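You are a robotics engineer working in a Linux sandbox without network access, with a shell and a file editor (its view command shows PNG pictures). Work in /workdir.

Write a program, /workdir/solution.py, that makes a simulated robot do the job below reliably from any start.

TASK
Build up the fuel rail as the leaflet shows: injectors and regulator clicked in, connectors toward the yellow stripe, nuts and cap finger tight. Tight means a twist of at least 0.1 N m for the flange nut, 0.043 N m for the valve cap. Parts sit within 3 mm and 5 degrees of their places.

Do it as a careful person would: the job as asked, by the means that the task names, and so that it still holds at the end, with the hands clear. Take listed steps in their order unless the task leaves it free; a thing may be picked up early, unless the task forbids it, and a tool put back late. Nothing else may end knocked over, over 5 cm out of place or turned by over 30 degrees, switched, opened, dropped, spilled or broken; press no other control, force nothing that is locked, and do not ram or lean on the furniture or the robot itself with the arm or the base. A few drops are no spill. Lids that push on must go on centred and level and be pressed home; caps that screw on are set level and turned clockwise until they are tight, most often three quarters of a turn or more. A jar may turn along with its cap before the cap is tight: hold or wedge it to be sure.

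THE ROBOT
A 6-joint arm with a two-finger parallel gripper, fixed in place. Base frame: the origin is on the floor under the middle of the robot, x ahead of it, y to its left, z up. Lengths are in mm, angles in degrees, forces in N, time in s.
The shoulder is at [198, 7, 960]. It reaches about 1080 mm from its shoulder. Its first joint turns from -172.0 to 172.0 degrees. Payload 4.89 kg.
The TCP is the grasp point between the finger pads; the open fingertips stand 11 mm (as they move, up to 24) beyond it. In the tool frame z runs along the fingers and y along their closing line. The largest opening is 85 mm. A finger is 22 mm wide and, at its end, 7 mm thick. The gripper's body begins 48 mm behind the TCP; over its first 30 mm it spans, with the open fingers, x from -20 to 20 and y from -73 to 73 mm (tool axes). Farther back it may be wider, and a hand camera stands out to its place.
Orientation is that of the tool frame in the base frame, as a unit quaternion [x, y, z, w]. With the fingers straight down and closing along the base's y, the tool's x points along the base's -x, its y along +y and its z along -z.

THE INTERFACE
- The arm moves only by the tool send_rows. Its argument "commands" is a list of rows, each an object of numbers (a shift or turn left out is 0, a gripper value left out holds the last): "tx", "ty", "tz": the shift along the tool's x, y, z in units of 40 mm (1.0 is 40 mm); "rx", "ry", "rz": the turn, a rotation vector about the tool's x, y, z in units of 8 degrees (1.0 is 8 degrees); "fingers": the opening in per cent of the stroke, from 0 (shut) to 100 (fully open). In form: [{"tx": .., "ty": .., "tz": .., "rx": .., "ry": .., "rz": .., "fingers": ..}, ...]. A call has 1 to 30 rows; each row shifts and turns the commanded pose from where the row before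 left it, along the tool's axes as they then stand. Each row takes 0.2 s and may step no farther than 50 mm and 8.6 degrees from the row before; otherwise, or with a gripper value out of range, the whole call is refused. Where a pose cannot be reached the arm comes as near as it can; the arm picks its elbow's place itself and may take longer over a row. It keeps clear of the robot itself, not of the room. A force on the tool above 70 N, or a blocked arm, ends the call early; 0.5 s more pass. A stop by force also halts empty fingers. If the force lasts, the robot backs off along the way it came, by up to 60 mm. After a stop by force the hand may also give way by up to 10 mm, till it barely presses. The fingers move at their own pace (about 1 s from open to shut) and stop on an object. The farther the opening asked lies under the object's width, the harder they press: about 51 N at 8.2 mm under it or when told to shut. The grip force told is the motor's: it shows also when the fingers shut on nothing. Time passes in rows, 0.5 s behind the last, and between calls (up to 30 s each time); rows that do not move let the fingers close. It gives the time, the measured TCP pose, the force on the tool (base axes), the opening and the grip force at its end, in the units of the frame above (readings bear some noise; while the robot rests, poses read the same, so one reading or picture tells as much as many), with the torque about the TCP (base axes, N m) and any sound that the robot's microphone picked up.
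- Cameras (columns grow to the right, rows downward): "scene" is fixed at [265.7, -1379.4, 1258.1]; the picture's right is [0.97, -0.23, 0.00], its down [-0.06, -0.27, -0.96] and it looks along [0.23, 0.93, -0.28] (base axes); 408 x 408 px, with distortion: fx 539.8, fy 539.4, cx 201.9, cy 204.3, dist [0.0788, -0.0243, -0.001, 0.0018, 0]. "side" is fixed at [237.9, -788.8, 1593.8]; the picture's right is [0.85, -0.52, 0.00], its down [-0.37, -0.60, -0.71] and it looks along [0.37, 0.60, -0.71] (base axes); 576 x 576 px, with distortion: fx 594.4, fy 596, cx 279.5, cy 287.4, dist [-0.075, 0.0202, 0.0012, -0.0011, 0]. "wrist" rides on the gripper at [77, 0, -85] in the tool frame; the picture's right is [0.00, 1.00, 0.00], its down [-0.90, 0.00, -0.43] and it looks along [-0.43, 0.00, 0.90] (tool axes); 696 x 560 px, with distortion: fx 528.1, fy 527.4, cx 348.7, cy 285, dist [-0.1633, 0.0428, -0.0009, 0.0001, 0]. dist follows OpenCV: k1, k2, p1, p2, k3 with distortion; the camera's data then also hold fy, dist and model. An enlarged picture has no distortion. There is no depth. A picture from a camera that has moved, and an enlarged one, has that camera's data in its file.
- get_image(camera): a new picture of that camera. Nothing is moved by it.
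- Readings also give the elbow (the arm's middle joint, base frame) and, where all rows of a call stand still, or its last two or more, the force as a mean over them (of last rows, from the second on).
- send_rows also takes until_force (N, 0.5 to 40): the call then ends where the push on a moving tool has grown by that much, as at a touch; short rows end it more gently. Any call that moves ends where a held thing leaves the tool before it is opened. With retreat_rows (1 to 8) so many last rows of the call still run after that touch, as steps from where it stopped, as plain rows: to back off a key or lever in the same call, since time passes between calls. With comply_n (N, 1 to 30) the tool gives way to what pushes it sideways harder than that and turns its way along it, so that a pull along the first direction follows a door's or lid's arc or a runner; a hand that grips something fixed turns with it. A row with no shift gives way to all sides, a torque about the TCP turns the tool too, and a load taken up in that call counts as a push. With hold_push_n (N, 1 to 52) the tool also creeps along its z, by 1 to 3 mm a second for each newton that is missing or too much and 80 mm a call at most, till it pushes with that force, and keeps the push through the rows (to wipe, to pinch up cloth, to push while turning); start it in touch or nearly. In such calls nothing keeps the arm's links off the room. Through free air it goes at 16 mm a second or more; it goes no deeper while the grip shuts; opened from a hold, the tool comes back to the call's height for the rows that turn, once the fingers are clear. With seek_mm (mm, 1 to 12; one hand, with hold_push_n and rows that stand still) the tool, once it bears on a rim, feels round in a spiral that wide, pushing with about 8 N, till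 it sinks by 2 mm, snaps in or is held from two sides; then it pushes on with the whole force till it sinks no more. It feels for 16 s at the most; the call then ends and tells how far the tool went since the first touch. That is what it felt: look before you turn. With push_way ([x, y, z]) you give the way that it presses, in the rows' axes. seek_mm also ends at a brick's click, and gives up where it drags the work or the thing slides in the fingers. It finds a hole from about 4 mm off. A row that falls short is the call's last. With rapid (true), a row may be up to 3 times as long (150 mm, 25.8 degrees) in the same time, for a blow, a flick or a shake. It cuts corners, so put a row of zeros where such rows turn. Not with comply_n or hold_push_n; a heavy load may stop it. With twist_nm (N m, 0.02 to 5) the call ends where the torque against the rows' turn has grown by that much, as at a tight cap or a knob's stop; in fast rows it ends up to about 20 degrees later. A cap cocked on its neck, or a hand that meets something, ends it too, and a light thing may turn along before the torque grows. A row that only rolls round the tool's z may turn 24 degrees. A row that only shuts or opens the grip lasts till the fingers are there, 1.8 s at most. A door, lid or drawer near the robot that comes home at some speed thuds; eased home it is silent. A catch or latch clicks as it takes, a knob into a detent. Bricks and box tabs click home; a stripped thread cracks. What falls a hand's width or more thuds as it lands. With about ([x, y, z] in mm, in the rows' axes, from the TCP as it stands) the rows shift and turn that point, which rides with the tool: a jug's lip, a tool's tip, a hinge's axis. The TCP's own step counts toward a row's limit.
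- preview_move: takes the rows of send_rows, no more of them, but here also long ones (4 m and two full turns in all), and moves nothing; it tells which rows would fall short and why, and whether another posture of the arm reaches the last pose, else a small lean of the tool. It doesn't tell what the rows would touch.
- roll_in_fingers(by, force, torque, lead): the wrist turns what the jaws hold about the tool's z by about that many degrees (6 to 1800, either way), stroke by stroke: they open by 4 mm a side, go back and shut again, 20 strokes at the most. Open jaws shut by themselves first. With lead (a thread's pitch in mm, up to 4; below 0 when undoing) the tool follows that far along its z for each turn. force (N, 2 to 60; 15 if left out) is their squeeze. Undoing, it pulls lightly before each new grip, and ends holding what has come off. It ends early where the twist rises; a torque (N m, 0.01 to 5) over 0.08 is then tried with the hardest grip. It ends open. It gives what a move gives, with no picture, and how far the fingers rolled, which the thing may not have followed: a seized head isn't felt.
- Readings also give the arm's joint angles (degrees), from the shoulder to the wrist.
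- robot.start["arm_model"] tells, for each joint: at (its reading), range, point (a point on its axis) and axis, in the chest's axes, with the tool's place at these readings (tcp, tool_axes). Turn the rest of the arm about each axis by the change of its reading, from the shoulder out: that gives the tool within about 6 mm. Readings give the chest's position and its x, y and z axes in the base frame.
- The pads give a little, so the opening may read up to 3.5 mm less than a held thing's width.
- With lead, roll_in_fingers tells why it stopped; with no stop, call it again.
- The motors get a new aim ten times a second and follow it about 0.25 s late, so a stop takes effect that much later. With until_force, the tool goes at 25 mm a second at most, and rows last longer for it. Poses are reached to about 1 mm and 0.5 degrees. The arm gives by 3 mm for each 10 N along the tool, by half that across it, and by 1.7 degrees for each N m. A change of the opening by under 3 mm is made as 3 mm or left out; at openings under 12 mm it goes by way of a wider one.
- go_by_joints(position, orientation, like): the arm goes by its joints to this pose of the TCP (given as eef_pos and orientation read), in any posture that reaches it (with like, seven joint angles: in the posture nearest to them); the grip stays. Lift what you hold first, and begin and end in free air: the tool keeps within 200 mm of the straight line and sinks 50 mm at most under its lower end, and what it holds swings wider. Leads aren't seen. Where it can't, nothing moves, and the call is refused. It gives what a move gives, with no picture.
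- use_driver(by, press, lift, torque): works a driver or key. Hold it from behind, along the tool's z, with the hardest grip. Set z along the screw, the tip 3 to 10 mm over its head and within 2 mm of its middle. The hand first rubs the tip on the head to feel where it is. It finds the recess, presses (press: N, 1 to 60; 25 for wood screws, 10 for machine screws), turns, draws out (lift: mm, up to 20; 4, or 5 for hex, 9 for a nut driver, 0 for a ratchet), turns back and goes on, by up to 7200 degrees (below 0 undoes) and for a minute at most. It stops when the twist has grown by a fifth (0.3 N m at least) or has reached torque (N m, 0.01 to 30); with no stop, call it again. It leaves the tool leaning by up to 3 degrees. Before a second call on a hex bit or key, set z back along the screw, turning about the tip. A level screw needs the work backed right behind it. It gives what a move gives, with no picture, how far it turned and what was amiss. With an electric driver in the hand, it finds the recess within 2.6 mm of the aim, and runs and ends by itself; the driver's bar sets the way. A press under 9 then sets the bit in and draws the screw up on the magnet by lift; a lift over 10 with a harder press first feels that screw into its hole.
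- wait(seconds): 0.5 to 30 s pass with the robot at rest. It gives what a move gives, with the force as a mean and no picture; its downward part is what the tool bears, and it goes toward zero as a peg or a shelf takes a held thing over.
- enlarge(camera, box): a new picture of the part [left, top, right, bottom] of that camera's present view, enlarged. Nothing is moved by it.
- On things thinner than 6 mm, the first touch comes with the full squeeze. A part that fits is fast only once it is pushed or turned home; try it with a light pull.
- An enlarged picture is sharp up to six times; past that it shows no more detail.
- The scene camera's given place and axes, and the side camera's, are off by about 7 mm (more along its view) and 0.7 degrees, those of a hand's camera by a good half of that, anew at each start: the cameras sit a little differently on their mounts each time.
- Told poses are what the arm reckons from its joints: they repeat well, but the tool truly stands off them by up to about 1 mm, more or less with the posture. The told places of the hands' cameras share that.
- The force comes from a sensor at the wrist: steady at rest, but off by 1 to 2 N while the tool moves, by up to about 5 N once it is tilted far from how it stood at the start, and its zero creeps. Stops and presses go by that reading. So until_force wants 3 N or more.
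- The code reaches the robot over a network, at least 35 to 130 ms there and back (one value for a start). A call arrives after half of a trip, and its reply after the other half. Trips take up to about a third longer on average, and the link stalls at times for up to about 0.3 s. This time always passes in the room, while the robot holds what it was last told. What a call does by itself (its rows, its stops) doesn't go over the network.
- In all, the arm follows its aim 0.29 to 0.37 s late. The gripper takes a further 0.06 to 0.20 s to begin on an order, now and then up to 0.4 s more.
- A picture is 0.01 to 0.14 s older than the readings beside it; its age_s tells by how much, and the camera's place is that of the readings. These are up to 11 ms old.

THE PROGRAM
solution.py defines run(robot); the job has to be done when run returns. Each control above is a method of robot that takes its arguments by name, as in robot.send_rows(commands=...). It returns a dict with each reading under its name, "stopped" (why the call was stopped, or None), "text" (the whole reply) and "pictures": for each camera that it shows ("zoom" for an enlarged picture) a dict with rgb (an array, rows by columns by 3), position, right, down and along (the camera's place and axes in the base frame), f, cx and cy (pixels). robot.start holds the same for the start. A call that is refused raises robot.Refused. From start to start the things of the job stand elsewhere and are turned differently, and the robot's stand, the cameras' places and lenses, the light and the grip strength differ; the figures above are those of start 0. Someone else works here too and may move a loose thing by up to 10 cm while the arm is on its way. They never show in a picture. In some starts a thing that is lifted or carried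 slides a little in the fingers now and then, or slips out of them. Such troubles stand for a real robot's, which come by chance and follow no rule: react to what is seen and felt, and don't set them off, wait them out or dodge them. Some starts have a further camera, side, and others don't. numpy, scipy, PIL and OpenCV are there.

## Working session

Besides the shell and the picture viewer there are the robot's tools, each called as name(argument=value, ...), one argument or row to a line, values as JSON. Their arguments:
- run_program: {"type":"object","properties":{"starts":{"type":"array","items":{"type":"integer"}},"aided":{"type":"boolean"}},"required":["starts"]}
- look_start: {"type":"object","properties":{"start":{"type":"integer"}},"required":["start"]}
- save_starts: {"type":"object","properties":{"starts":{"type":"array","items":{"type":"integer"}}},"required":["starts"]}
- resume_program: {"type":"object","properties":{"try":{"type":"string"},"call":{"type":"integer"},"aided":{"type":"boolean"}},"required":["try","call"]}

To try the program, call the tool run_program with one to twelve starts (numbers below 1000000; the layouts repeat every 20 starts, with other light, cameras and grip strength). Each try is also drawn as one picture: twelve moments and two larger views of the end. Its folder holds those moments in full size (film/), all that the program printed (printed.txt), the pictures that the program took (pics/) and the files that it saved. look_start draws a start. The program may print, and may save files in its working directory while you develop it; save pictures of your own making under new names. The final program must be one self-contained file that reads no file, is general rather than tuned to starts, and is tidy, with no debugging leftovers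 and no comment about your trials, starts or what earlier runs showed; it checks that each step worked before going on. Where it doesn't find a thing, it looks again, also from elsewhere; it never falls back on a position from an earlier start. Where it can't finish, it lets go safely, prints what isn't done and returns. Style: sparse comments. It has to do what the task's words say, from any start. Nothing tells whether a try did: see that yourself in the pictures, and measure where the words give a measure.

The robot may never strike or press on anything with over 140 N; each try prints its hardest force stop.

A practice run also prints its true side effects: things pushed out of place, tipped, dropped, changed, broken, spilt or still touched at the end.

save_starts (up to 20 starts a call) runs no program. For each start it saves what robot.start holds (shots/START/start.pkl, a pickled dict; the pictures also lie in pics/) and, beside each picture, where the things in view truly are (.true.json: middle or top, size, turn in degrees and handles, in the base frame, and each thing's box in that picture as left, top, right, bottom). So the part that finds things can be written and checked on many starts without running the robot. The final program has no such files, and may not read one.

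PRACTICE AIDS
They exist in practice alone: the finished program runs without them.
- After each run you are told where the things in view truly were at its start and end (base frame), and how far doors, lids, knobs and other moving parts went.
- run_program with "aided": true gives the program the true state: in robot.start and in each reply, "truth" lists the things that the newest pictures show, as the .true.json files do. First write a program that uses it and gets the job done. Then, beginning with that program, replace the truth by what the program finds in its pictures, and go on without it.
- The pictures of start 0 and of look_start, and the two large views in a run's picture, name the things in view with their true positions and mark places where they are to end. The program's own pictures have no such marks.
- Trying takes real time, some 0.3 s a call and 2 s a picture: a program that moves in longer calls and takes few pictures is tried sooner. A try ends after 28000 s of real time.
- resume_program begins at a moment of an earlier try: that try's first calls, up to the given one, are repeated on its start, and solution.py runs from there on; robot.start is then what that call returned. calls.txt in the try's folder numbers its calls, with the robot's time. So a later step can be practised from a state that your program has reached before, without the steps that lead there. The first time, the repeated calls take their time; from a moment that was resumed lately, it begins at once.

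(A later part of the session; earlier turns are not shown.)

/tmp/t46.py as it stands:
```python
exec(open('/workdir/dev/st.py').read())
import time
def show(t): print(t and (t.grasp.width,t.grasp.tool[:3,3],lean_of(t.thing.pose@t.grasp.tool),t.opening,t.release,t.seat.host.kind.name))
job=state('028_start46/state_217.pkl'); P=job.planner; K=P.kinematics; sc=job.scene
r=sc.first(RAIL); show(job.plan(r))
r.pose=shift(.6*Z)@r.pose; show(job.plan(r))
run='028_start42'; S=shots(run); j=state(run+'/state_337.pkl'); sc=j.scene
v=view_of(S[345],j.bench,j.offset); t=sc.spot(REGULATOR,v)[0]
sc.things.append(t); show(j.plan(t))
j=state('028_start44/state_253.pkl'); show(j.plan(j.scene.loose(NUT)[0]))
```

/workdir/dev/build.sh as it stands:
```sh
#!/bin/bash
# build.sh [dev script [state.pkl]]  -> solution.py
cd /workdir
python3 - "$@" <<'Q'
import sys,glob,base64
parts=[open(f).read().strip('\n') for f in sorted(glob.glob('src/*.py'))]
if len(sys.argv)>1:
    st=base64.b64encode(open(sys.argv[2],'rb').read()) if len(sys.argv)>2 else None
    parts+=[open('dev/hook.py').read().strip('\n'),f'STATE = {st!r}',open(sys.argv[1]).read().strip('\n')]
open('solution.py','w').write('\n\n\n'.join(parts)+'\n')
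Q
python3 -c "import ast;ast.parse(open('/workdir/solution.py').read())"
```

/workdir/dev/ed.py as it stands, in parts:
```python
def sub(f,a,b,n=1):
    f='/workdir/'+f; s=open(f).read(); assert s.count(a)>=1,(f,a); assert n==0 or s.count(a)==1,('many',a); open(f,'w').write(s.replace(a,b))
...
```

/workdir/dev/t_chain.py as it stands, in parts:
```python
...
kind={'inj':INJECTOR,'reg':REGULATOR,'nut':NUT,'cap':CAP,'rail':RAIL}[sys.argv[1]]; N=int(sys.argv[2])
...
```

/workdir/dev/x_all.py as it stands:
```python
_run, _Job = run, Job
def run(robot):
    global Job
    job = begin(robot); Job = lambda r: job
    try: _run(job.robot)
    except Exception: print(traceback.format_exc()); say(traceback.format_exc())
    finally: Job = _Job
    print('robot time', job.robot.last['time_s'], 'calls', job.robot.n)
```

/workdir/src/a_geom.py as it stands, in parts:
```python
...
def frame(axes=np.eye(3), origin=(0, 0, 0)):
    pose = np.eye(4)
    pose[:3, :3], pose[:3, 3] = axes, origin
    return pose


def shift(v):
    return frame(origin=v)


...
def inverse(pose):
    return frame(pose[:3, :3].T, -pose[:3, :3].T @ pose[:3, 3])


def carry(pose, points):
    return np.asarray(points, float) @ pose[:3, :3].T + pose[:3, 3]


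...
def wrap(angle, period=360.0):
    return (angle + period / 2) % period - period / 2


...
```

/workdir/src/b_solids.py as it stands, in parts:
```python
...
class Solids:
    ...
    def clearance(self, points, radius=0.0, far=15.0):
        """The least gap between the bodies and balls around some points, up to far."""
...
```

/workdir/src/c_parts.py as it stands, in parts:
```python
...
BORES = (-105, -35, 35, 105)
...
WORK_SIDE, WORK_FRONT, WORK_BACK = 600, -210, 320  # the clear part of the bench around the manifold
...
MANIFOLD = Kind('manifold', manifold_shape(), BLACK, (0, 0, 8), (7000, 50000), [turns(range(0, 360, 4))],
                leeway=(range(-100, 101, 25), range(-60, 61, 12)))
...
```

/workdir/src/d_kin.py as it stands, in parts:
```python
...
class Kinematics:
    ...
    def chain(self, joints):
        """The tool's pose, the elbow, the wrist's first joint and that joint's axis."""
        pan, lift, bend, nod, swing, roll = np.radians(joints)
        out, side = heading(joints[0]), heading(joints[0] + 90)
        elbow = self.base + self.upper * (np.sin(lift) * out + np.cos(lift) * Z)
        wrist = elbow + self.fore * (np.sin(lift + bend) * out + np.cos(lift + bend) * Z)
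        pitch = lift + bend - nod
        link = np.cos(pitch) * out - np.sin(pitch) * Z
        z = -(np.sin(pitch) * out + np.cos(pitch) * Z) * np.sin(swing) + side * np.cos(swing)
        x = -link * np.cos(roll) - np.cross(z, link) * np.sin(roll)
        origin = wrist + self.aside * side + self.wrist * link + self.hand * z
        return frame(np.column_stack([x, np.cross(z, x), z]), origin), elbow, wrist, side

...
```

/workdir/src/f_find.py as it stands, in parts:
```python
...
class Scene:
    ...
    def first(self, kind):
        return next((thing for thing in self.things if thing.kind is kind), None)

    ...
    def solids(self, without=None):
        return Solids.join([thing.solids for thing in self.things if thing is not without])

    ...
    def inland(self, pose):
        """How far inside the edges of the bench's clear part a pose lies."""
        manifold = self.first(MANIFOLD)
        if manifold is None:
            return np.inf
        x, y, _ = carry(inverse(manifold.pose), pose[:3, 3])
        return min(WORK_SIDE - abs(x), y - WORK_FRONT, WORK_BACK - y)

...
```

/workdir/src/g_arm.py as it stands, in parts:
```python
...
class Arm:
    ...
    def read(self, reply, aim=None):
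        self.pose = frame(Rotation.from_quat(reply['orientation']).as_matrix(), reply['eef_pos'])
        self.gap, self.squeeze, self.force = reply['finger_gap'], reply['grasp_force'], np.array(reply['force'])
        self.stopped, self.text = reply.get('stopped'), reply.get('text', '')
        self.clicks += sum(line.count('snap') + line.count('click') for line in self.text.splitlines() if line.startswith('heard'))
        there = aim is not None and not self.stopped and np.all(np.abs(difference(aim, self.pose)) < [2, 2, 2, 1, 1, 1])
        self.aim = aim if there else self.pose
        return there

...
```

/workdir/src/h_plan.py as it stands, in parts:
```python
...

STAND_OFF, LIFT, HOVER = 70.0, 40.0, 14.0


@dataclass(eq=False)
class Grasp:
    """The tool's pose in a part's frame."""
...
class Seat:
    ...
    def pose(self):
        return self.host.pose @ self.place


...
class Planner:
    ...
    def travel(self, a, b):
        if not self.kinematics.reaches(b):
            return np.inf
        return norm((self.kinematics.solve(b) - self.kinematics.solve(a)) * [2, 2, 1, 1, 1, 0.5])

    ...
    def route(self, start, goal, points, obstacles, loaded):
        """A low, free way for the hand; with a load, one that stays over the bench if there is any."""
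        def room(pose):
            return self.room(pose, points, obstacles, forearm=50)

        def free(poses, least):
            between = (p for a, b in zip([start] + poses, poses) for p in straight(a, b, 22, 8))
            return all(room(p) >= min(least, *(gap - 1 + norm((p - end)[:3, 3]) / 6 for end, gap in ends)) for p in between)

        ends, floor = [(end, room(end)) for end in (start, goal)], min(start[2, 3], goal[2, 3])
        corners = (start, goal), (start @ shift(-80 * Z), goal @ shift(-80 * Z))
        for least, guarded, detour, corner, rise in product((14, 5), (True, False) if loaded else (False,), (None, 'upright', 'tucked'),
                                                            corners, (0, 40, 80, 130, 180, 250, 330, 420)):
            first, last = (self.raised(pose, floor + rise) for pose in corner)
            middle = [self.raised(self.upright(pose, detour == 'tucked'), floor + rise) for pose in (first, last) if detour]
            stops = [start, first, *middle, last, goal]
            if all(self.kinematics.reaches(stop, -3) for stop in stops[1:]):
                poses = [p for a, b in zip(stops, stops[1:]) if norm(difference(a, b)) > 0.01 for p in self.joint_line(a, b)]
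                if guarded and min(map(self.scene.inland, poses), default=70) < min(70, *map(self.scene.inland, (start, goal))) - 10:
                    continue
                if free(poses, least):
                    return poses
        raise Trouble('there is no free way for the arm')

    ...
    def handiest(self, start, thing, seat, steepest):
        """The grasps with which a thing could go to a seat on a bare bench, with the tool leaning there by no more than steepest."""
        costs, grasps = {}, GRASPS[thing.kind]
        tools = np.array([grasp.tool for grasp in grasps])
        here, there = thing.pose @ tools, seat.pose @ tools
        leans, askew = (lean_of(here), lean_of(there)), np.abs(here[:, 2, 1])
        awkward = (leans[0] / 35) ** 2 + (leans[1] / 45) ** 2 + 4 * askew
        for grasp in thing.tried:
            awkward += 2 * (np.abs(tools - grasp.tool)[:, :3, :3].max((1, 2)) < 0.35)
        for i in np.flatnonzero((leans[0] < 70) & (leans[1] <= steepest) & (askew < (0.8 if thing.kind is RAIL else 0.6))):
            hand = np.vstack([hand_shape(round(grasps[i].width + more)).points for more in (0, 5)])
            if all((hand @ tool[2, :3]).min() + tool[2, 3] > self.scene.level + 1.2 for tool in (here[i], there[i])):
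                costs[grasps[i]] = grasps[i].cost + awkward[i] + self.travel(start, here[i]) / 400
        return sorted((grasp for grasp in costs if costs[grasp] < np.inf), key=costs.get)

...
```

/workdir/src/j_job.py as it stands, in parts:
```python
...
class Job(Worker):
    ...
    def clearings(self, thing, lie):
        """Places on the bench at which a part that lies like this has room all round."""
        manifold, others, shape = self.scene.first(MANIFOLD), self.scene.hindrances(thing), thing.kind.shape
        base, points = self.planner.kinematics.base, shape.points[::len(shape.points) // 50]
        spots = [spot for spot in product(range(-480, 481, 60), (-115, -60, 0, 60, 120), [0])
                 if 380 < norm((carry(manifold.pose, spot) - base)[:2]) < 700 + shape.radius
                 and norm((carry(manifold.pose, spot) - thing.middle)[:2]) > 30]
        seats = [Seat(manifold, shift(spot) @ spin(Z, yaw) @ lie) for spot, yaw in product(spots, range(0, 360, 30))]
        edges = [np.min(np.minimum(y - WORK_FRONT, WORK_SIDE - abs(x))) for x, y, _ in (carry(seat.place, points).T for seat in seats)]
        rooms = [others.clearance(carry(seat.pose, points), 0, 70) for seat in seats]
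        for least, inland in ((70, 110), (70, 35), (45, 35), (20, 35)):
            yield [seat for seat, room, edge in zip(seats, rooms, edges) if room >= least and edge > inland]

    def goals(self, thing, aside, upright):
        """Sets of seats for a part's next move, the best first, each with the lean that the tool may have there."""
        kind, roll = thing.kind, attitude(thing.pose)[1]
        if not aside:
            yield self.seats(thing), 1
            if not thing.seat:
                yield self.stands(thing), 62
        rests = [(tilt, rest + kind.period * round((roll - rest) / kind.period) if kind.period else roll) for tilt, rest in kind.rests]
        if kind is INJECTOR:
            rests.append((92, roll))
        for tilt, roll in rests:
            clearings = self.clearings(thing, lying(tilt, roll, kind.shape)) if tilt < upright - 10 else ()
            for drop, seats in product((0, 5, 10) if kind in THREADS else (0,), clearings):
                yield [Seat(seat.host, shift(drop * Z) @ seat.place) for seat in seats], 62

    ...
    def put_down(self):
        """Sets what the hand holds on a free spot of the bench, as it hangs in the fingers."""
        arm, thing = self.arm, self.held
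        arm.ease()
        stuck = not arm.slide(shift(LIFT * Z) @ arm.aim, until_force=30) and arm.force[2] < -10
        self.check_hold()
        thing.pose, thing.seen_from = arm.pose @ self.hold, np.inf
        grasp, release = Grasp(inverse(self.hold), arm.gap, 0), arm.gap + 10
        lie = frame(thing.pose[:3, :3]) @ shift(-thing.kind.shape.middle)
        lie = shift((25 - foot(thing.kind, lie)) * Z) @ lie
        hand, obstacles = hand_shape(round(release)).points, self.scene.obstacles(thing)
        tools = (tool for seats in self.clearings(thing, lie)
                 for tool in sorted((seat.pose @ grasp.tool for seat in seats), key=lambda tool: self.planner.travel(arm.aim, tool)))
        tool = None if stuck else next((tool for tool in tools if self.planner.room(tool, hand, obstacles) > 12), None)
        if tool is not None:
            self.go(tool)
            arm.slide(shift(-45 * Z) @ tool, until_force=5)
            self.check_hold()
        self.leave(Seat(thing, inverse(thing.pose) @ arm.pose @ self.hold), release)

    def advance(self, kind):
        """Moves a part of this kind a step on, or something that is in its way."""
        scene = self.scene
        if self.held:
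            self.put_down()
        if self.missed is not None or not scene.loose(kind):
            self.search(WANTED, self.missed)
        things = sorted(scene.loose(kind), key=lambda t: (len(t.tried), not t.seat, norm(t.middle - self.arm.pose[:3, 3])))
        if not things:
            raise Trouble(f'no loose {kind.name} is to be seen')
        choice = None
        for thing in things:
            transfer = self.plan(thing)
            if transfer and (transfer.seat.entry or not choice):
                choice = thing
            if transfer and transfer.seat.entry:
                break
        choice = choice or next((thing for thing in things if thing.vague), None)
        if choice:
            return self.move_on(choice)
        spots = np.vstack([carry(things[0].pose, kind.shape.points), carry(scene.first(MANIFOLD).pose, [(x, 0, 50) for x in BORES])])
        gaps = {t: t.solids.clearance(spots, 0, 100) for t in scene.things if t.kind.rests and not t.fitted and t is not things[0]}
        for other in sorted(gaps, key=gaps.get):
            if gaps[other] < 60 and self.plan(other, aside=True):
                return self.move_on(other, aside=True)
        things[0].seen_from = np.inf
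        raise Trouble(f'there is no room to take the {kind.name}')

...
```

```bash
cd /workdir && cat > /tmp/e1.py <<'E'
exec(open('/workdir/dev/ed.py').read())
sub(D,'pan, lift, bend, nod, swing, roll = np.radians(joints)','lift, bend, nod, swing, roll = np.radians(joints[1:])')
sub(G,'''        self.clicks += sum(line.count('snap') + line.count('click') for line in self.text.splitlines() if line.startswith('heard'))
''','''        heard = [line for line in reply.get('text', '').splitlines() if line.startswith('heard')]
        self.clicks += sum(line.count('snap') + line.count('click') for line in heard)
''')
sub(G,"self.stopped, self.text = reply.get('stopped'), reply.get('text', '')","self.stopped = reply.get('stopped')")
sub(H,'''        for least, guarded, detour, corner, rise in product((14, 5), (True, False) if loaded else (False,), (None, 'upright', 'tucked'),
                                                            corners, (0, 40, 80, 130, 180, 250, 330, 420)):''',
'''        inland = min(70, *map(self.scene.inland, (start, goal))) - 10
        for least, guarded, detour, corner, rise in product(
                (14, 5), {loaded, False} and ((True, False) if loaded else (False,)), (None, 'upright', 'tucked'), corners, RISES):''')
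sub(H,"{loaded, False} and ((True, False) if loaded else (False,))","(True, False) if loaded else (False,)")
sub(H,"if guarded and min(map(self.scene.inland, poses), default=70) < min(70, *map(self.scene.inland, (start, goal))) - 10:\n                    continue\n                if free(poses, least):",
      "if not (guarded and any(self.scene.inland(pose) < inland for pose in poses)) and free(poses, least):")
sub(H,"STAND_OFF, LIFT, HOVER = 70.0, 40.0, 14.0\n","STAND_OFF, LIFT, HOVER = 70.0, 40.0, 14.0\nRISES = (0, 40, 80, 130, 180, 250, 330, 420)\n")
sub(H,'"""The grasps with which a thing could go to a seat on a bare bench, with the tool leaning there by no more than steepest."""','"""The grasps with which a thing could go to a seat on a bare bench, with the tool no steeper there than asked."""')
sub(J,'''        edges = [np.min(np.minimum(y - WORK_FRONT, WORK_SIDE - abs(x))) for x, y, _ in (carry(seat.place, points).T for seat in seats)]
''','''        outlines = (carry(seat.place, points).T for seat in seats)
        edges = [np.min(np.minimum(y - WORK_FRONT, WORK_SIDE - abs(x))) for x, y, _ in outlines]
''')
sub(J,'''        rests = [(tilt, rest + kind.period * round((roll - rest) / kind.period) if kind.period else roll) for tilt, rest in kind.rests]
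''','''        rests = [(tilt, roll - wrap(roll - rest, kind.period) if kind.period else roll) for tilt, rest in kind.rests]
''')
sub(J,'''        tools = (tool for seats in self.clearings(thing, lie)
                 for tool in sorted((seat.pose @ grasp.tool for seat in seats), key=lambda tool: self.planner.travel(arm.aim, tool)))
''','''        tools = (tool for seats in self.clearings(thing, lie) for tool in
                 sorted((seat.pose @ inverse(self.hold) for seat in seats), key=lambda tool: self.planner.travel(arm.aim, tool)))
''')
sub(J,"        grasp, release = Grasp(inverse(self.hold), arm.gap, 0), arm.gap + 10\n        lie = frame(thing.pose[:3, :3]) @ shift(-thing.kind.shape.middle)\n","        release, lie = arm.gap + 10, frame(thing.pose[:3, :3]) @ shift(-thing.kind.shape.middle)\n")
sub(J,'''        spots = np.vstack([carry(things[0].pose, kind.shape.points), carry(scene.first(MANIFOLD).pose, [(x, 0, 50) for x in BORES])])
        gaps = {t: t.solids.clearance(spots, 0, 100) for t in scene.things if t.kind.rests and not t.fitted and t is not things[0]}
''','''        bores = carry(scene.first(MANIFOLD).pose, [(x, 0, 50) for x in BORES])
        spots = np.vstack([carry(things[0].pose, kind.shape.points), bores])
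        gaps = {other: other.solids.clearance(spots, 0, 100) for other in scene.things
                if other.kind.rests and not other.fitted and other is not things[0]}
''')
E
python3 /tmp/e1.py; grep -n "\.text" src/*.py dev/hook.py; awk 'length>130{print FILENAME":"FNR": "length}' src/*.py; sed -n '/def route/,/no free way/p' src/h_plan.py; sed -n '/def put_down/,/def advance/p' src/j_job.py; OMP_NUM_THREADS=1 timeout 200 python3 dev/t_chain.py nut 24 | cut -c1-330;  OMP_NUM_THREADS=1 python3 /tmp/t46.py
```

```text
    def route(self, start, goal, points, obstacles, loaded):
        """A low, free way for the hand; with a load, one that stays over the bench if there is any."""
        def room(pose):
            return self.room(pose, points, obstacles, forearm=50)

        def free(poses, least):
            between = (p for a, b in zip([start] + poses, poses) for p in straight(a, b, 22, 8))
            return all(room(p) >= min(least, *(gap - 1 + norm((p - end)[:3, 3]) / 6 for end, gap in ends)) for p in between)

        ends, floor = [(end, room(end)) for end in (start, goal)], min(start[2, 3], goal[2, 3])
        corners = (start, goal), (start @ shift(-80 * Z), goal @ shift(-80 * Z))
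        inland = min(70, *map(self.scene.inland, (start, goal))) - 10
        for least, guarded, detour, corner, rise in product(
                (14, 5), (True, False) if loaded else (False,), (None, 'upright', 'tucked'), corners, RISES):
            first, last = (self.raised(pose, floor + rise) for pose in corner)
            middle = [self.raised(self.upright(pose, detour == 'tucked'), floor + rise) for pose in (first, last) if detour]
            stops = [start, first, *middle, last, goal]
            if all(self.kinematics.reaches(stop, -3) for stop in stops[1:]):
                poses = [p for a, b in zip(stops, stops[1:]) if norm(difference(a, b)) > 0.01 for p in self.joint_line(a, b)]
                if not (guarded and any(self.scene.inland(pose) < inland for pose in poses)) and free(poses, least):
                    return poses
        raise Trouble('there is no free way for the arm')
    def put_down(self):
        """Sets what the hand holds on a free spot of the bench, as it hangs in the fingers."""
        arm, thing = self.arm, self.held
        arm.ease()
        stuck = not arm.slide(shift(LIFT * Z) @ arm.aim, until_force=30) and arm.force[2] < -10
        self.check_hold()
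        thing.pose, thing.seen_from = arm.pose @ self.hold, np.inf
        release, lie = arm.gap + 10, frame(thing.pose[:3, :3]) @ shift(-thing.kind.shape.middle)
        lie = shift((25 - foot(thing.kind, lie)) * Z) @ lie
        hand, obstacles = hand_shape(round(release)).points, self.scene.obstacles(thing)
        tools = (tool for seats in self.clearings(thing, lie) for tool in
                 sorted((seat.pose @ inverse(self.hold) for seat in seats), key=lambda tool: self.planner.travel(arm.aim, tool)))
        tool = None if stuck else next((tool for tool in tools if self.planner.room(tool, hand, obstacles) > 12), None)
        if tool is not None:
            self.go(tool)
            arm.slide(shift(-45 * Z) @ tool, until_force=5)
            self.check_hold()
        self.leave(Seat(thing, inverse(thing.pose) @ arm.pose @ self.hold), release)

    def advance(self, kind):
11 states [(((0, 0), 'NONE', 0), 1), (((0, 0), 'ok', 1), 6), (((0, 0), 'ok', 2), 1), (((104, 30), 'ok', 2), 4), (((104, 30), 'ok', 3), 4), (((180, 0), 'NONE', 0), 1), (((180, 0), 'ok', 3), 5), (((180, 0), 'ok', 4), 2)] time max 5.5 mean 1.8
8 029_start57/state_241.pkl (180, 0) [248. 219.   5.] 29.2 [] NONE 1s
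13 029_start50/state_236.pkl (0, 0) [204. 277.   5.] 1.3 [] NONE 4s
(22, array([ 4.  ,  0.  , 50.06]), np.float64(0.0), np.int64(36), np.int64(36), 'manifold')
(22, array([ 4.  ,  0.  , 48.76]), np.float64(0.0), np.int64(36), np.int64(36), 'manifold')
(37, array([ 0.  ,  0.  , 37.56]), np.float64(35.444452634049426), np.int64(51), np.int64(51), 'rail')
(13, array([-0.  ,  0.  , 28.09]), np.float64(0.0), np.int64(27), np.int64(27), 'manifold')
```

```bash
cd /workdir && dev/build.sh dev/x_all.py
```

```text
(no output)
```

run_program(
  starts=[60,61,62,63,64,65,66,67,68,69,70,71],
)

```text
start 60: the program ran to its end; ended at 197 s after 61 calls; force stops 0; side effects: none; picture: runs/031_start60/film.png
truly, at the start (base frame, mm): fuel rail middle [582.0, 102.0, 763.0], turned -11.0 degrees; green injector middle [664.0, 11.0, 753.0], turned 86.0 degrees; green injector middle [506.0, -239.0, 749.0], turned -16.0 degrees; green injector middle [812.0, 228.0, 749.0], turned 16.0 degrees; green injector middle [499.0, -116.0, 749.0], turned -40.0 degrees; flange nut middle [729.0, -248.0, 745.0], turned 107.0 degrees; flange nut middle [752.0, -479.0, 745.0], turned 52.0 degrees; pressure regulator middle [610.0, -404.0, 759.0], turned 149.0 degrees; valve cap middle [792.0, -400.0, 748.0], turned -31.0 degrees
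truly, at the end (base frame, mm): fuel rail middle [582.0, 102.0, 763.0], turned -11.0 degrees; green injector middle [664.0, 11.0, 753.0], turned 86.0 degrees; green injector middle [506.0, -239.0, 749.0], turned -16.0 degrees; green injector middle [812.0, 228.0, 749.0], turned 16.0 degrees; green injector middle [499.0, -116.0, 749.0], turned -40.0 degrees; flange nut middle [729.0, -248.0, 745.0], turned 107.0 degrees; flange nut middle [752.0, -479.0, 745.0], turned 52.0 degrees; pressure regulator middle [610.0, -404.0, 759.0], turned 149.0 degrees; valve cap middle [792.0, -400.0, 748.0], turned -31.0 degrees
Stopped: the manifold is not to be seen.
Not fitted: 4 x injector, 1 x rail, 2 x flange nut, 1 x regulator, 1 x valve cap
robot time 196.4 calls 61

start 61: the program ran to its end; ended at 1193 s after 388 calls; force stops 0; side effects: none; picture: runs/031_start61/film.png
truly, at the start (base frame, mm): fuel rail middle [728.0, 297.0, 763.0], turned 95.0 degrees; green injector middle [505.0, 216.0, 749.0], turned -135.0 degrees; green injector middle [742.0, 63.0, 749.0], turned -79.0 degrees; green injector middle [554.0, 420.0, 749.0], turned 81.0 degrees; green injector middle [464.0, 23.0, 749.0], turned 119.0 degrees; flange nut middle [518.0, -69.0, 745.0], turned 114.0 degrees; flange nut middle [438.0, -103.0, 745.0], turned 69.0 degrees; pressure regulator middle [765.0, -246.0, 758.0], turned 79.0 degrees; valve cap middle [726.0, -385.0, 748.0], turned 62.0 degrees
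truly, at the end (base frame, mm): fuel rail middle [622.0, -10.0, 859.0], turned -90.0 degrees; green injector middle [603.0, 85.0, 812.0], turned -89.0 degrees; green injector middle [603.0, -55.0, 812.0], turned -91.0 degrees; green injector middle [603.0, -125.0, 812.0], turned -90.0 degrees; green injector middle [603.0, 15.0, 812.0], turned -88.0 degrees; flange nut middle [638.0, -90.0, 875.0], turned 106.0 degrees; flange nut middle [638.0, 50.0, 875.0], turned 78.0 degrees; pressure regulator middle [609.0, -145.0, 897.0], turned -120.0 degrees; valve cap middle [609.0, 105.0, 882.0], turned 89.0 degrees; leaflet middle [936.0, 111.0, 873.0], turned -100.0 degrees
The fuel rail is built up.
robot time 1192.6 calls 388

start 62: the program ran to its end; ended at 1317 s after 427 calls; force stops 0; side effects: none; picture: runs/031_start62/film.png
truly, at the start (base frame, mm): fuel rail middle [395.0, 161.0, 763.0], turned 106.0 degrees; green injector middle [654.0, 153.0, 749.0], turned 169.0 degrees; green injector middle [644.0, -26.0, 753.0], turned 8.0 degrees; green injector middle [695.0, 251.0, 749.0], turned 29.0 degrees; green injector middle [567.0, 117.0, 749.0], turned -156.0 degrees; flange nut middle [475.0, -350.0, 745.0], turned -14.0 degrees; flange nut middle [778.0, -371.0, 745.0], turned 159.0 degrees; pressure regulator middle [688.0, -284.0, 758.0], turned -7.0 degrees; valve cap middle [706.0, -532.0, 748.0], turned 4.0 degrees
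truly, at the end (base frame, mm): fuel rail middle [572.0, -110.0, 859.0], turned -90.0 degrees; green injector middle [553.0, -15.0, 812.0], turned -91.0 degrees; green injector middle [553.0, -155.0, 812.0], turned -88.0 degrees; green injector middle [553.0, -225.0, 812.0], turned -88.0 degrees; green injector middle [553.0, -85.0, 812.0], turned -90.0 degrees; flange nut middle [588.0, -190.0, 875.0], turned -16.0 degrees; flange nut middle [588.0, -50.0, 875.0], turned 168.0 degrees; pressure regulator middle [559.0, -245.0, 897.0], turned -120.0 degrees; valve cap middle [559.0, 5.0, 882.0], turned 31.0 degrees; leaflet middle [894.0, -119.0, 873.0], turned -78.0 degrees
Setback: the injector is not in the fingers.
Setback: the injector is not in the fingers.
Setback: the flange nut is not where the fingers sought it.
The fuel rail is built up.
robot time 1316.7 calls 427

start 63: the program ran to its end; ended at 280 s after 105 calls; force stops 0; side effects: none; picture: runs/031_start63/film.png
truly, at the start (base frame, mm): fuel rail middle [558.0, -255.0, 763.0], turned -37.0 degrees; green injector middle [590.0, -68.0, 749.0], turned -36.0 degrees; green injector middle [563.0, -422.0, 749.0], turned 77.0 degrees; green injector middle [706.0, -116.0, 750.0], turned 58.0 degrees; green injector middle [504.0, -525.0, 749.0], turned 149.0 degrees; flange nut middle [43.0, -713.0, 745.0], turned -18.0 degrees; flange nut middle [142.0, -654.0, 745.0], turned 34.0 degrees; pressure regulator middle [368.0, -346.0, 759.0], turned 138.0 degrees; valve cap middle [317.0, -398.0, 748.0], turned 30.0 degrees
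truly, at the end (base frame, mm): fuel rail middle [558.0, -255.0, 763.0], turned -37.0 degrees; green injector middle [590.0, -68.0, 749.0], turned -36.0 degrees; green injector middle [562.0, -424.0, 749.0], turned 76.0 degrees; green injector middle [706.0, -116.0, 750.0], turned 58.0 degrees; green injector middle [504.0, -525.0, 749.0], turned 149.0 degrees; flange nut middle [43.0, -713.0, 745.0], turned -18.0 degrees; flange nut middle [142.0, -654.0, 745.0], turned 34.0 degrees; pressure regulator middle [368.0, -346.0, 759.0], turned 138.0 degrees; valve cap middle [317.0, -398.0, 748.0], turned 30.0 degrees; leaflet middle [588.0, -683.0, 873.0], turned -137.0 degrees
Setback: the injector is not where the fingers sought it.
Setback: the injector is not where the fingers sought it.
Setback: the injector is not where the fingers sought it.
Setback: the injector is not where the fingers sought it.
Setback: the injector is not where the fingers sought it.
Setback: the injector is not where the fingers sought it.
Setback: the injector is not where the fingers sought it.
Setback: the injector is not where the fingers sought it.
Setback: the injector is not where the fingers sought it.
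Stopped: the injector is not where the fingers sought it.
Not fitted: 4 x injector, 1 x rail, 2 x flange nut, 1 x regulator, 1 x valve cap
robot time 279.9 calls 105

start 64: the program ran to its end; ended at 1171 s after 402 calls; force stops 0; side effects: none; picture: runs/031_start64/film.png
truly, at the start (base frame, mm): fuel rail middle [741.0, 84.0, 763.0], turned -164.0 degrees; green injector middle [645.0, 201.0, 749.0], turned 66.0 degrees; green injector middle [677.0, 288.0, 749.0], turned 11.0 degrees; green injector middle [748.0, 348.0, 749.0], turned 107.0 degrees; green injector middle [974.0, 136.0, 749.0], turned -20.0 degrees; flange nut middle [590.0, -113.0, 745.0], turned -78.0 degrees; flange nut middle [679.0, -477.0, 745.0], turned 26.0 degrees; pressure regulator middle [600.0, -230.0, 758.0], turned -21.0 degrees; valve cap middle [932.0, -455.0, 748.0], turned -60.0 degrees
truly, at the end (base frame, mm): fuel rail middle [772.0, -110.0, 859.0], turned -90.0 degrees; green injector middle [753.0, -15.0, 812.0], turned -90.0 degrees; green injector middle [753.0, -155.0, 812.0], turned -89.0 degrees; green injector middle [753.0, -226.0, 812.0], turned -88.0 degrees; green injector middle [753.0, -85.0, 812.0], turned -90.0 degrees; flange nut middle [788.0, -50.0, 875.0], turned -75.0 degrees; flange nut middle [788.0, -190.0, 875.0], turned 46.0 degrees; pressure regulator middle [759.0, -245.0, 897.0], turned -120.0 degrees; valve cap middle [759.0, 5.0, 882.0], turned 71.0 degrees
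The fuel rail is built up.
robot time 1171.1 calls 402

start 65: the program ran to its end; ended at 1118 s after 362 calls; force stops 0; side effects: none; picture: runs/031_start65/film.png
truly, at the start (base frame, mm): fuel rail middle [439.0, 28.0, 763.0], turned -115.0 degrees; green injector middle [659.0, 353.0, 749.0], turned -10.0 degrees; green injector middle [671.0, 131.0, 749.0], turned 136.0 degrees; green injector middle [584.0, 58.0, 755.0], turned 90.0 degrees; green injector middle [632.0, 265.0, 749.0], turned 127.0 degrees; flange nut middle [533.0, -357.0, 745.0], turned 1.0 degrees; flange nut middle [712.0, -212.0, 745.0], turned -172.0 degrees; pressure regulator middle [694.0, -117.0, 758.0], turned -27.0 degrees; valve cap middle [508.0, -483.0, 748.0], turned -134.0 degrees
truly, at the end (base frame, mm): fuel rail middle [572.0, -110.0, 859.0], turned -90.0 degrees; green injector middle [553.0, -225.0, 812.0], turned -90.0 degrees; green injector middle [553.0, -155.0, 812.0], turned -90.0 degrees; green injector middle [553.0, -85.0, 812.0], turned -90.0 degrees; green injector middle [553.0, -15.0, 812.0], turned -91.0 degrees; flange nut middle [588.0, -50.0, 875.0], turned 16.0 degrees; flange nut middle [588.0, -190.0, 875.0], turned 164.0 degrees; pressure regulator middle [559.0, -245.0, 897.0], turned -120.0 degrees; valve cap middle [559.0, 5.0, 882.0], turned -119.0 degrees
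The fuel rail is built up.
robot time 1118.1 calls 362

start 66: the program ran to its end; ended at 1188 s after 372 calls; force stops 0; side effects: none; picture: runs/031_start66/film.png
truly, at the start (base frame, mm): fuel rail middle [594.0, 272.0, 763.0], turned -1.0 degrees; green injector middle [692.0, 194.0, 749.0], turned -42.0 degrees; green injector middle [527.0, -94.0, 749.0], turned 153.0 degrees; green injector middle [625.0, 9.0, 756.0], turned 108.0 degrees; green injector middle [544.0, 22.0, 753.0], turned 137.0 degrees; flange nut middle [475.0, -177.0, 745.0], turned -69.0 degrees; flange nut middle [597.0, -520.0, 745.0], turned -46.0 degrees; pressure regulator middle [686.0, -325.0, 761.0], turned 9.0 degrees; valve cap middle [468.0, -491.0, 748.0], turned -179.0 degrees
truly, at the end (base frame, mm): fuel rail middle [622.0, -160.0, 859.0], turned -90.0 degrees; green injector middle [603.0, -275.0, 812.0], turned -91.0 degrees; green injector middle [603.0, -205.0, 812.0], turned -90.0 degrees; green injector middle [603.0, -65.0, 812.0], turned -91.0 degrees; green injector middle [603.0, -135.0, 812.0], turned -91.0 degrees; flange nut middle [638.0, -240.0, 875.0], turned -78.0 degrees; flange nut middle [638.0, -100.0, 875.0], turned -15.0 degrees; pressure regulator middle [609.0, -295.0, 897.0], turned -102.0 degrees; valve cap middle [609.0, -45.0, 882.0], turned -136.0 degrees
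The fuel rail is built up.
robot time 1187.9 calls 372

start 67: the program ran to its end; ended at 1417 s after 488 calls; force stops 0; side effects: none; picture: runs/031_start67/film.png
truly, at the start (base frame, mm): fuel rail middle [715.0, 322.0, 763.0], turned -2.0 degrees; green injector middle [625.0, 574.0, 749.0], turned 85.0 degrees; green injector middle [772.0, 225.0, 749.0], turned 90.0 degrees; green injector middle [717.0, 535.0, 749.0], turned 104.0 degrees; green injector middle [736.0, 138.0, 754.0], turned -30.0 degrees; flange nut middle [501.0, 15.0, 745.0], turned -105.0 degrees; flange nut middle [752.0, -262.0, 745.0], turned -169.0 degrees; pressure regulator middle [793.0, 59.0, 758.0], turned -163.0 degrees; valve cap middle [614.0, -182.0, 748.0], turned -159.0 degrees
truly, at the end (base frame, mm): fuel rail middle [672.0, 90.0, 859.0], turned -90.0 degrees; green injector middle [653.0, -25.0, 812.0], turned -89.0 degrees; green injector middle [653.0, 114.0, 812.0], turned -88.0 degrees; green injector middle [653.0, 44.0, 812.0], turned -88.0 degrees; green injector middle [653.0, 184.0, 812.0], turned -88.0 degrees; flange nut middle [688.0, 10.0, 875.0], turned -107.0 degrees; flange nut middle [688.0, 150.0, 875.0], turned -164.0 degrees; pressure regulator middle [659.0, -45.0, 897.0], turned -168.0 degrees; valve cap middle [659.0, 205.0, 882.0], turned -118.0 degrees; leaflet middle [1001.0, 170.0, 873.0], turned -95.0 degrees
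Setback: the injector is not in the fingers.
Setback: the injector is not in the fingers.
Setback: the injector is not in the fingers.
Setback: the flange nut is not in the fingers.
The fuel rail is built up.
robot time 1416.5 calls 488

start 68: the program ran to its end; ended at 1132 s after 373 calls; force stops 0; side effects: none; picture: runs/031_start68/film.png
truly, at the start (base frame, mm): fuel rail middle [481.0, 32.0, 763.0], turned -79.0 degrees; green injector middle [612.0, 119.0, 752.0], turned 99.0 degrees; green injector middle [831.0, 281.0, 749.0], turned -81.0 degrees; green injector middle [731.0, 241.0, 749.0], turned 25.0 degrees; green injector middle [565.0, 371.0, 749.0], turned 58.0 degrees; flange nut middle [730.0, -128.0, 745.0], turned -102.0 degrees; flange nut middle [512.0, -437.0, 745.0], turned -128.0 degrees; pressure regulator middle [468.0, -212.0, 759.0], turned -7.0 degrees; valve cap middle [586.0, -323.0, 748.0], turned 109.0 degrees
truly, at the end (base frame, mm): fuel rail middle [622.0, -60.0, 859.0], turned -90.0 degrees; green injector middle [603.0, -35.0, 812.0], turned -91.0 degrees; green injector middle [603.0, -105.0, 812.0], turned -89.0 degrees; green injector middle [603.0, 35.0, 812.0], turned -89.0 degrees; green injector middle [603.0, -175.0, 812.0], turned -89.0 degrees; flange nut middle [638.0, -140.0, 875.0], turned -135.0 degrees; flange nut middle [638.0, 0.0, 875.0], turned -105.0 degrees; pressure regulator middle [609.0, -195.0, 897.0], turned -65.0 degrees; valve cap middle [609.0, 55.0, 882.0], turned 137.0 degrees; leaflet middle [926.0, -38.0, 873.0], turned -95.0 degrees
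The fuel rail is built up.
robot time 1132.3 calls 373

start 69: the program ran to its end; ended at 1203 s after 390 calls; force stops 0; side effects: none; picture: runs/031_start69/film.png
truly, at the start (base frame, mm): fuel rail middle [689.0, 36.0, 763.0], turned 4.0 degrees; green injector middle [542.0, 335.0, 749.0], turned -172.0 degrees; green injector middle [885.0, 112.0, 749.0], turned 141.0 degrees; green injector middle [651.0, 286.0, 749.0], turned 80.0 degrees; green injector middle [596.0, 136.0, 749.0], turned -38.0 degrees; flange nut middle [616.0, -378.0, 745.0], turned 84.0 degrees; flange nut middle [538.0, -291.0, 745.0], turned -7.0 degrees; pressure regulator middle [679.0, -375.0, 758.0], turned 44.0 degrees; valve cap middle [576.0, -167.0, 748.0], turned 66.0 degrees
truly, at the end (base frame, mm): fuel rail middle [672.0, -160.0, 859.0], turned -90.0 degrees; green injector middle [653.0, -275.0, 812.0], turned -90.0 degrees; green injector middle [653.0, -135.0, 812.0], turned -90.0 degrees; green injector middle [653.0, -205.0, 812.0], turned -90.0 degrees; green injector middle [653.0, -65.0, 812.0], turned -89.0 degrees; flange nut middle [688.0, -100.0, 875.0], turned 107.0 degrees; flange nut middle [688.0, -240.0, 875.0], turned -16.0 degrees; pressure regulator middle [659.0, -295.0, 897.0], turned 127.0 degrees; valve cap middle [659.0, -45.0, 882.0], turned 73.0 degrees; leaflet middle [1001.0, -206.0, 873.0], turned -98.0 degrees
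Setback: the regulator is not in the fingers.
Setback: the valve cap is not where the fingers sought it.
The fuel rail is built up.
robot time 1203.3 calls 390

start 70: the program ran to its end; ended at 1576 s after 578 calls; force stops 0; side effects: none; picture: runs/031_start70/film.png
truly, at the start (base frame, mm): fuel rail middle [413.0, 87.0, 763.0], turned 87.0 degrees; green injector middle [654.0, 250.0, 749.0], turned -177.0 degrees; green injector middle [523.0, 405.0, 749.0], turned -29.0 degrees; green injector middle [679.0, 49.0, 749.0], turned 150.0 degrees; green injector middle [490.0, -8.0, 755.0], turned -156.0 degrees; flange nut middle [700.0, -209.0, 745.0], turned -173.0 degrees; flange nut middle [554.0, -287.0, 745.0], turned 119.0 degrees; pressure regulator middle [420.0, -189.0, 758.0], turned 125.0 degrees; valve cap middle [448.0, -265.0, 748.0], turned -142.0 degrees
truly, at the end (base frame, mm): fuel rail middle [572.0, -60.0, 859.0], turned -90.0 degrees; green injector middle [553.0, -175.0, 812.0], turned -90.0 degrees; green injector middle [553.0, -35.0, 812.0], turned -90.0 degrees; green injector middle [553.0, 35.0, 812.0], turned -88.0 degrees; green injector middle [553.0, -105.0, 812.0], turned -90.0 degrees; flange nut middle [588.0, -140.0, 875.0], turned 162.0 degrees; flange nut middle [588.0, 0.0, 875.0], turned 134.0 degrees; pressure regulator middle [560.0, -195.0, 897.0], turned 105.0 degrees; valve cap middle [559.0, 55.0, 882.0], turned -131.0 degrees; leaflet middle [846.0, -54.0, 873.0], turned -87.0 degrees
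Setback: the injector is not in the fingers.
Setback: the injector is not in the fingers.
Setback: the injector is not in the fingers.
Setback: the regulator is not in the fingers.
Setback: the regulator is not in the fingers.
Setback: the regulator is not in the fingers.
Setback: the regulator is not in the fingers.
Setback: the valve cap does not go in.
The fuel rail is built up.
robot time 1575.9 calls 578

start 71: the program ran to its end; ended at 1127 s after 357 calls; force stops 0; side effects: none; picture: runs/031_start71/film.png
truly, at the start (base frame, mm): fuel rail middle [718.0, 144.0, 763.0], turned -89.0 degrees; green injector middle [538.0, -6.0, 752.0], turned 169.0 degrees; green injector middle [666.0, 369.0, 749.0], turned 169.0 degrees; green injector middle [630.0, 99.0, 749.0], turned -89.0 degrees; green injector middle [476.0, 238.0, 749.0], turned 85.0 degrees; flange nut middle [487.0, -203.0, 745.0], turned 153.0 degrees; flange nut middle [721.0, -234.0, 745.0], turned -130.0 degrees; pressure regulator middle [633.0, -440.0, 759.0], turned 162.0 degrees; valve cap middle [711.0, -449.0, 748.0], turned -49.0 degrees
truly, at the end (base frame, mm): fuel rail middle [622.0, -110.0, 859.0], turned -90.0 degrees; green injector middle [603.0, -85.0, 812.0], turned -90.0 degrees; green injector middle [603.0, -225.0, 812.0], turned -89.0 degrees; green injector middle [603.0, -15.0, 812.0], turned -89.0 degrees; green injector middle [603.0, -155.0, 812.0], turned -88.0 degrees; flange nut middle [638.0, -190.0, 875.0], turned 134.0 degrees; flange nut middle [638.0, -50.0, 875.0], turned -137.0 degrees; pressure regulator middle [609.0, -245.0, 897.0], turned 166.0 degrees; valve cap middle [609.0, 5.0, 882.0], turned -15.0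 degrees; leaflet middle [877.0, -159.0, 873.0], turned -91.0 degrees
The fuel rail is built up.
robot time 1127.0 calls 357
```

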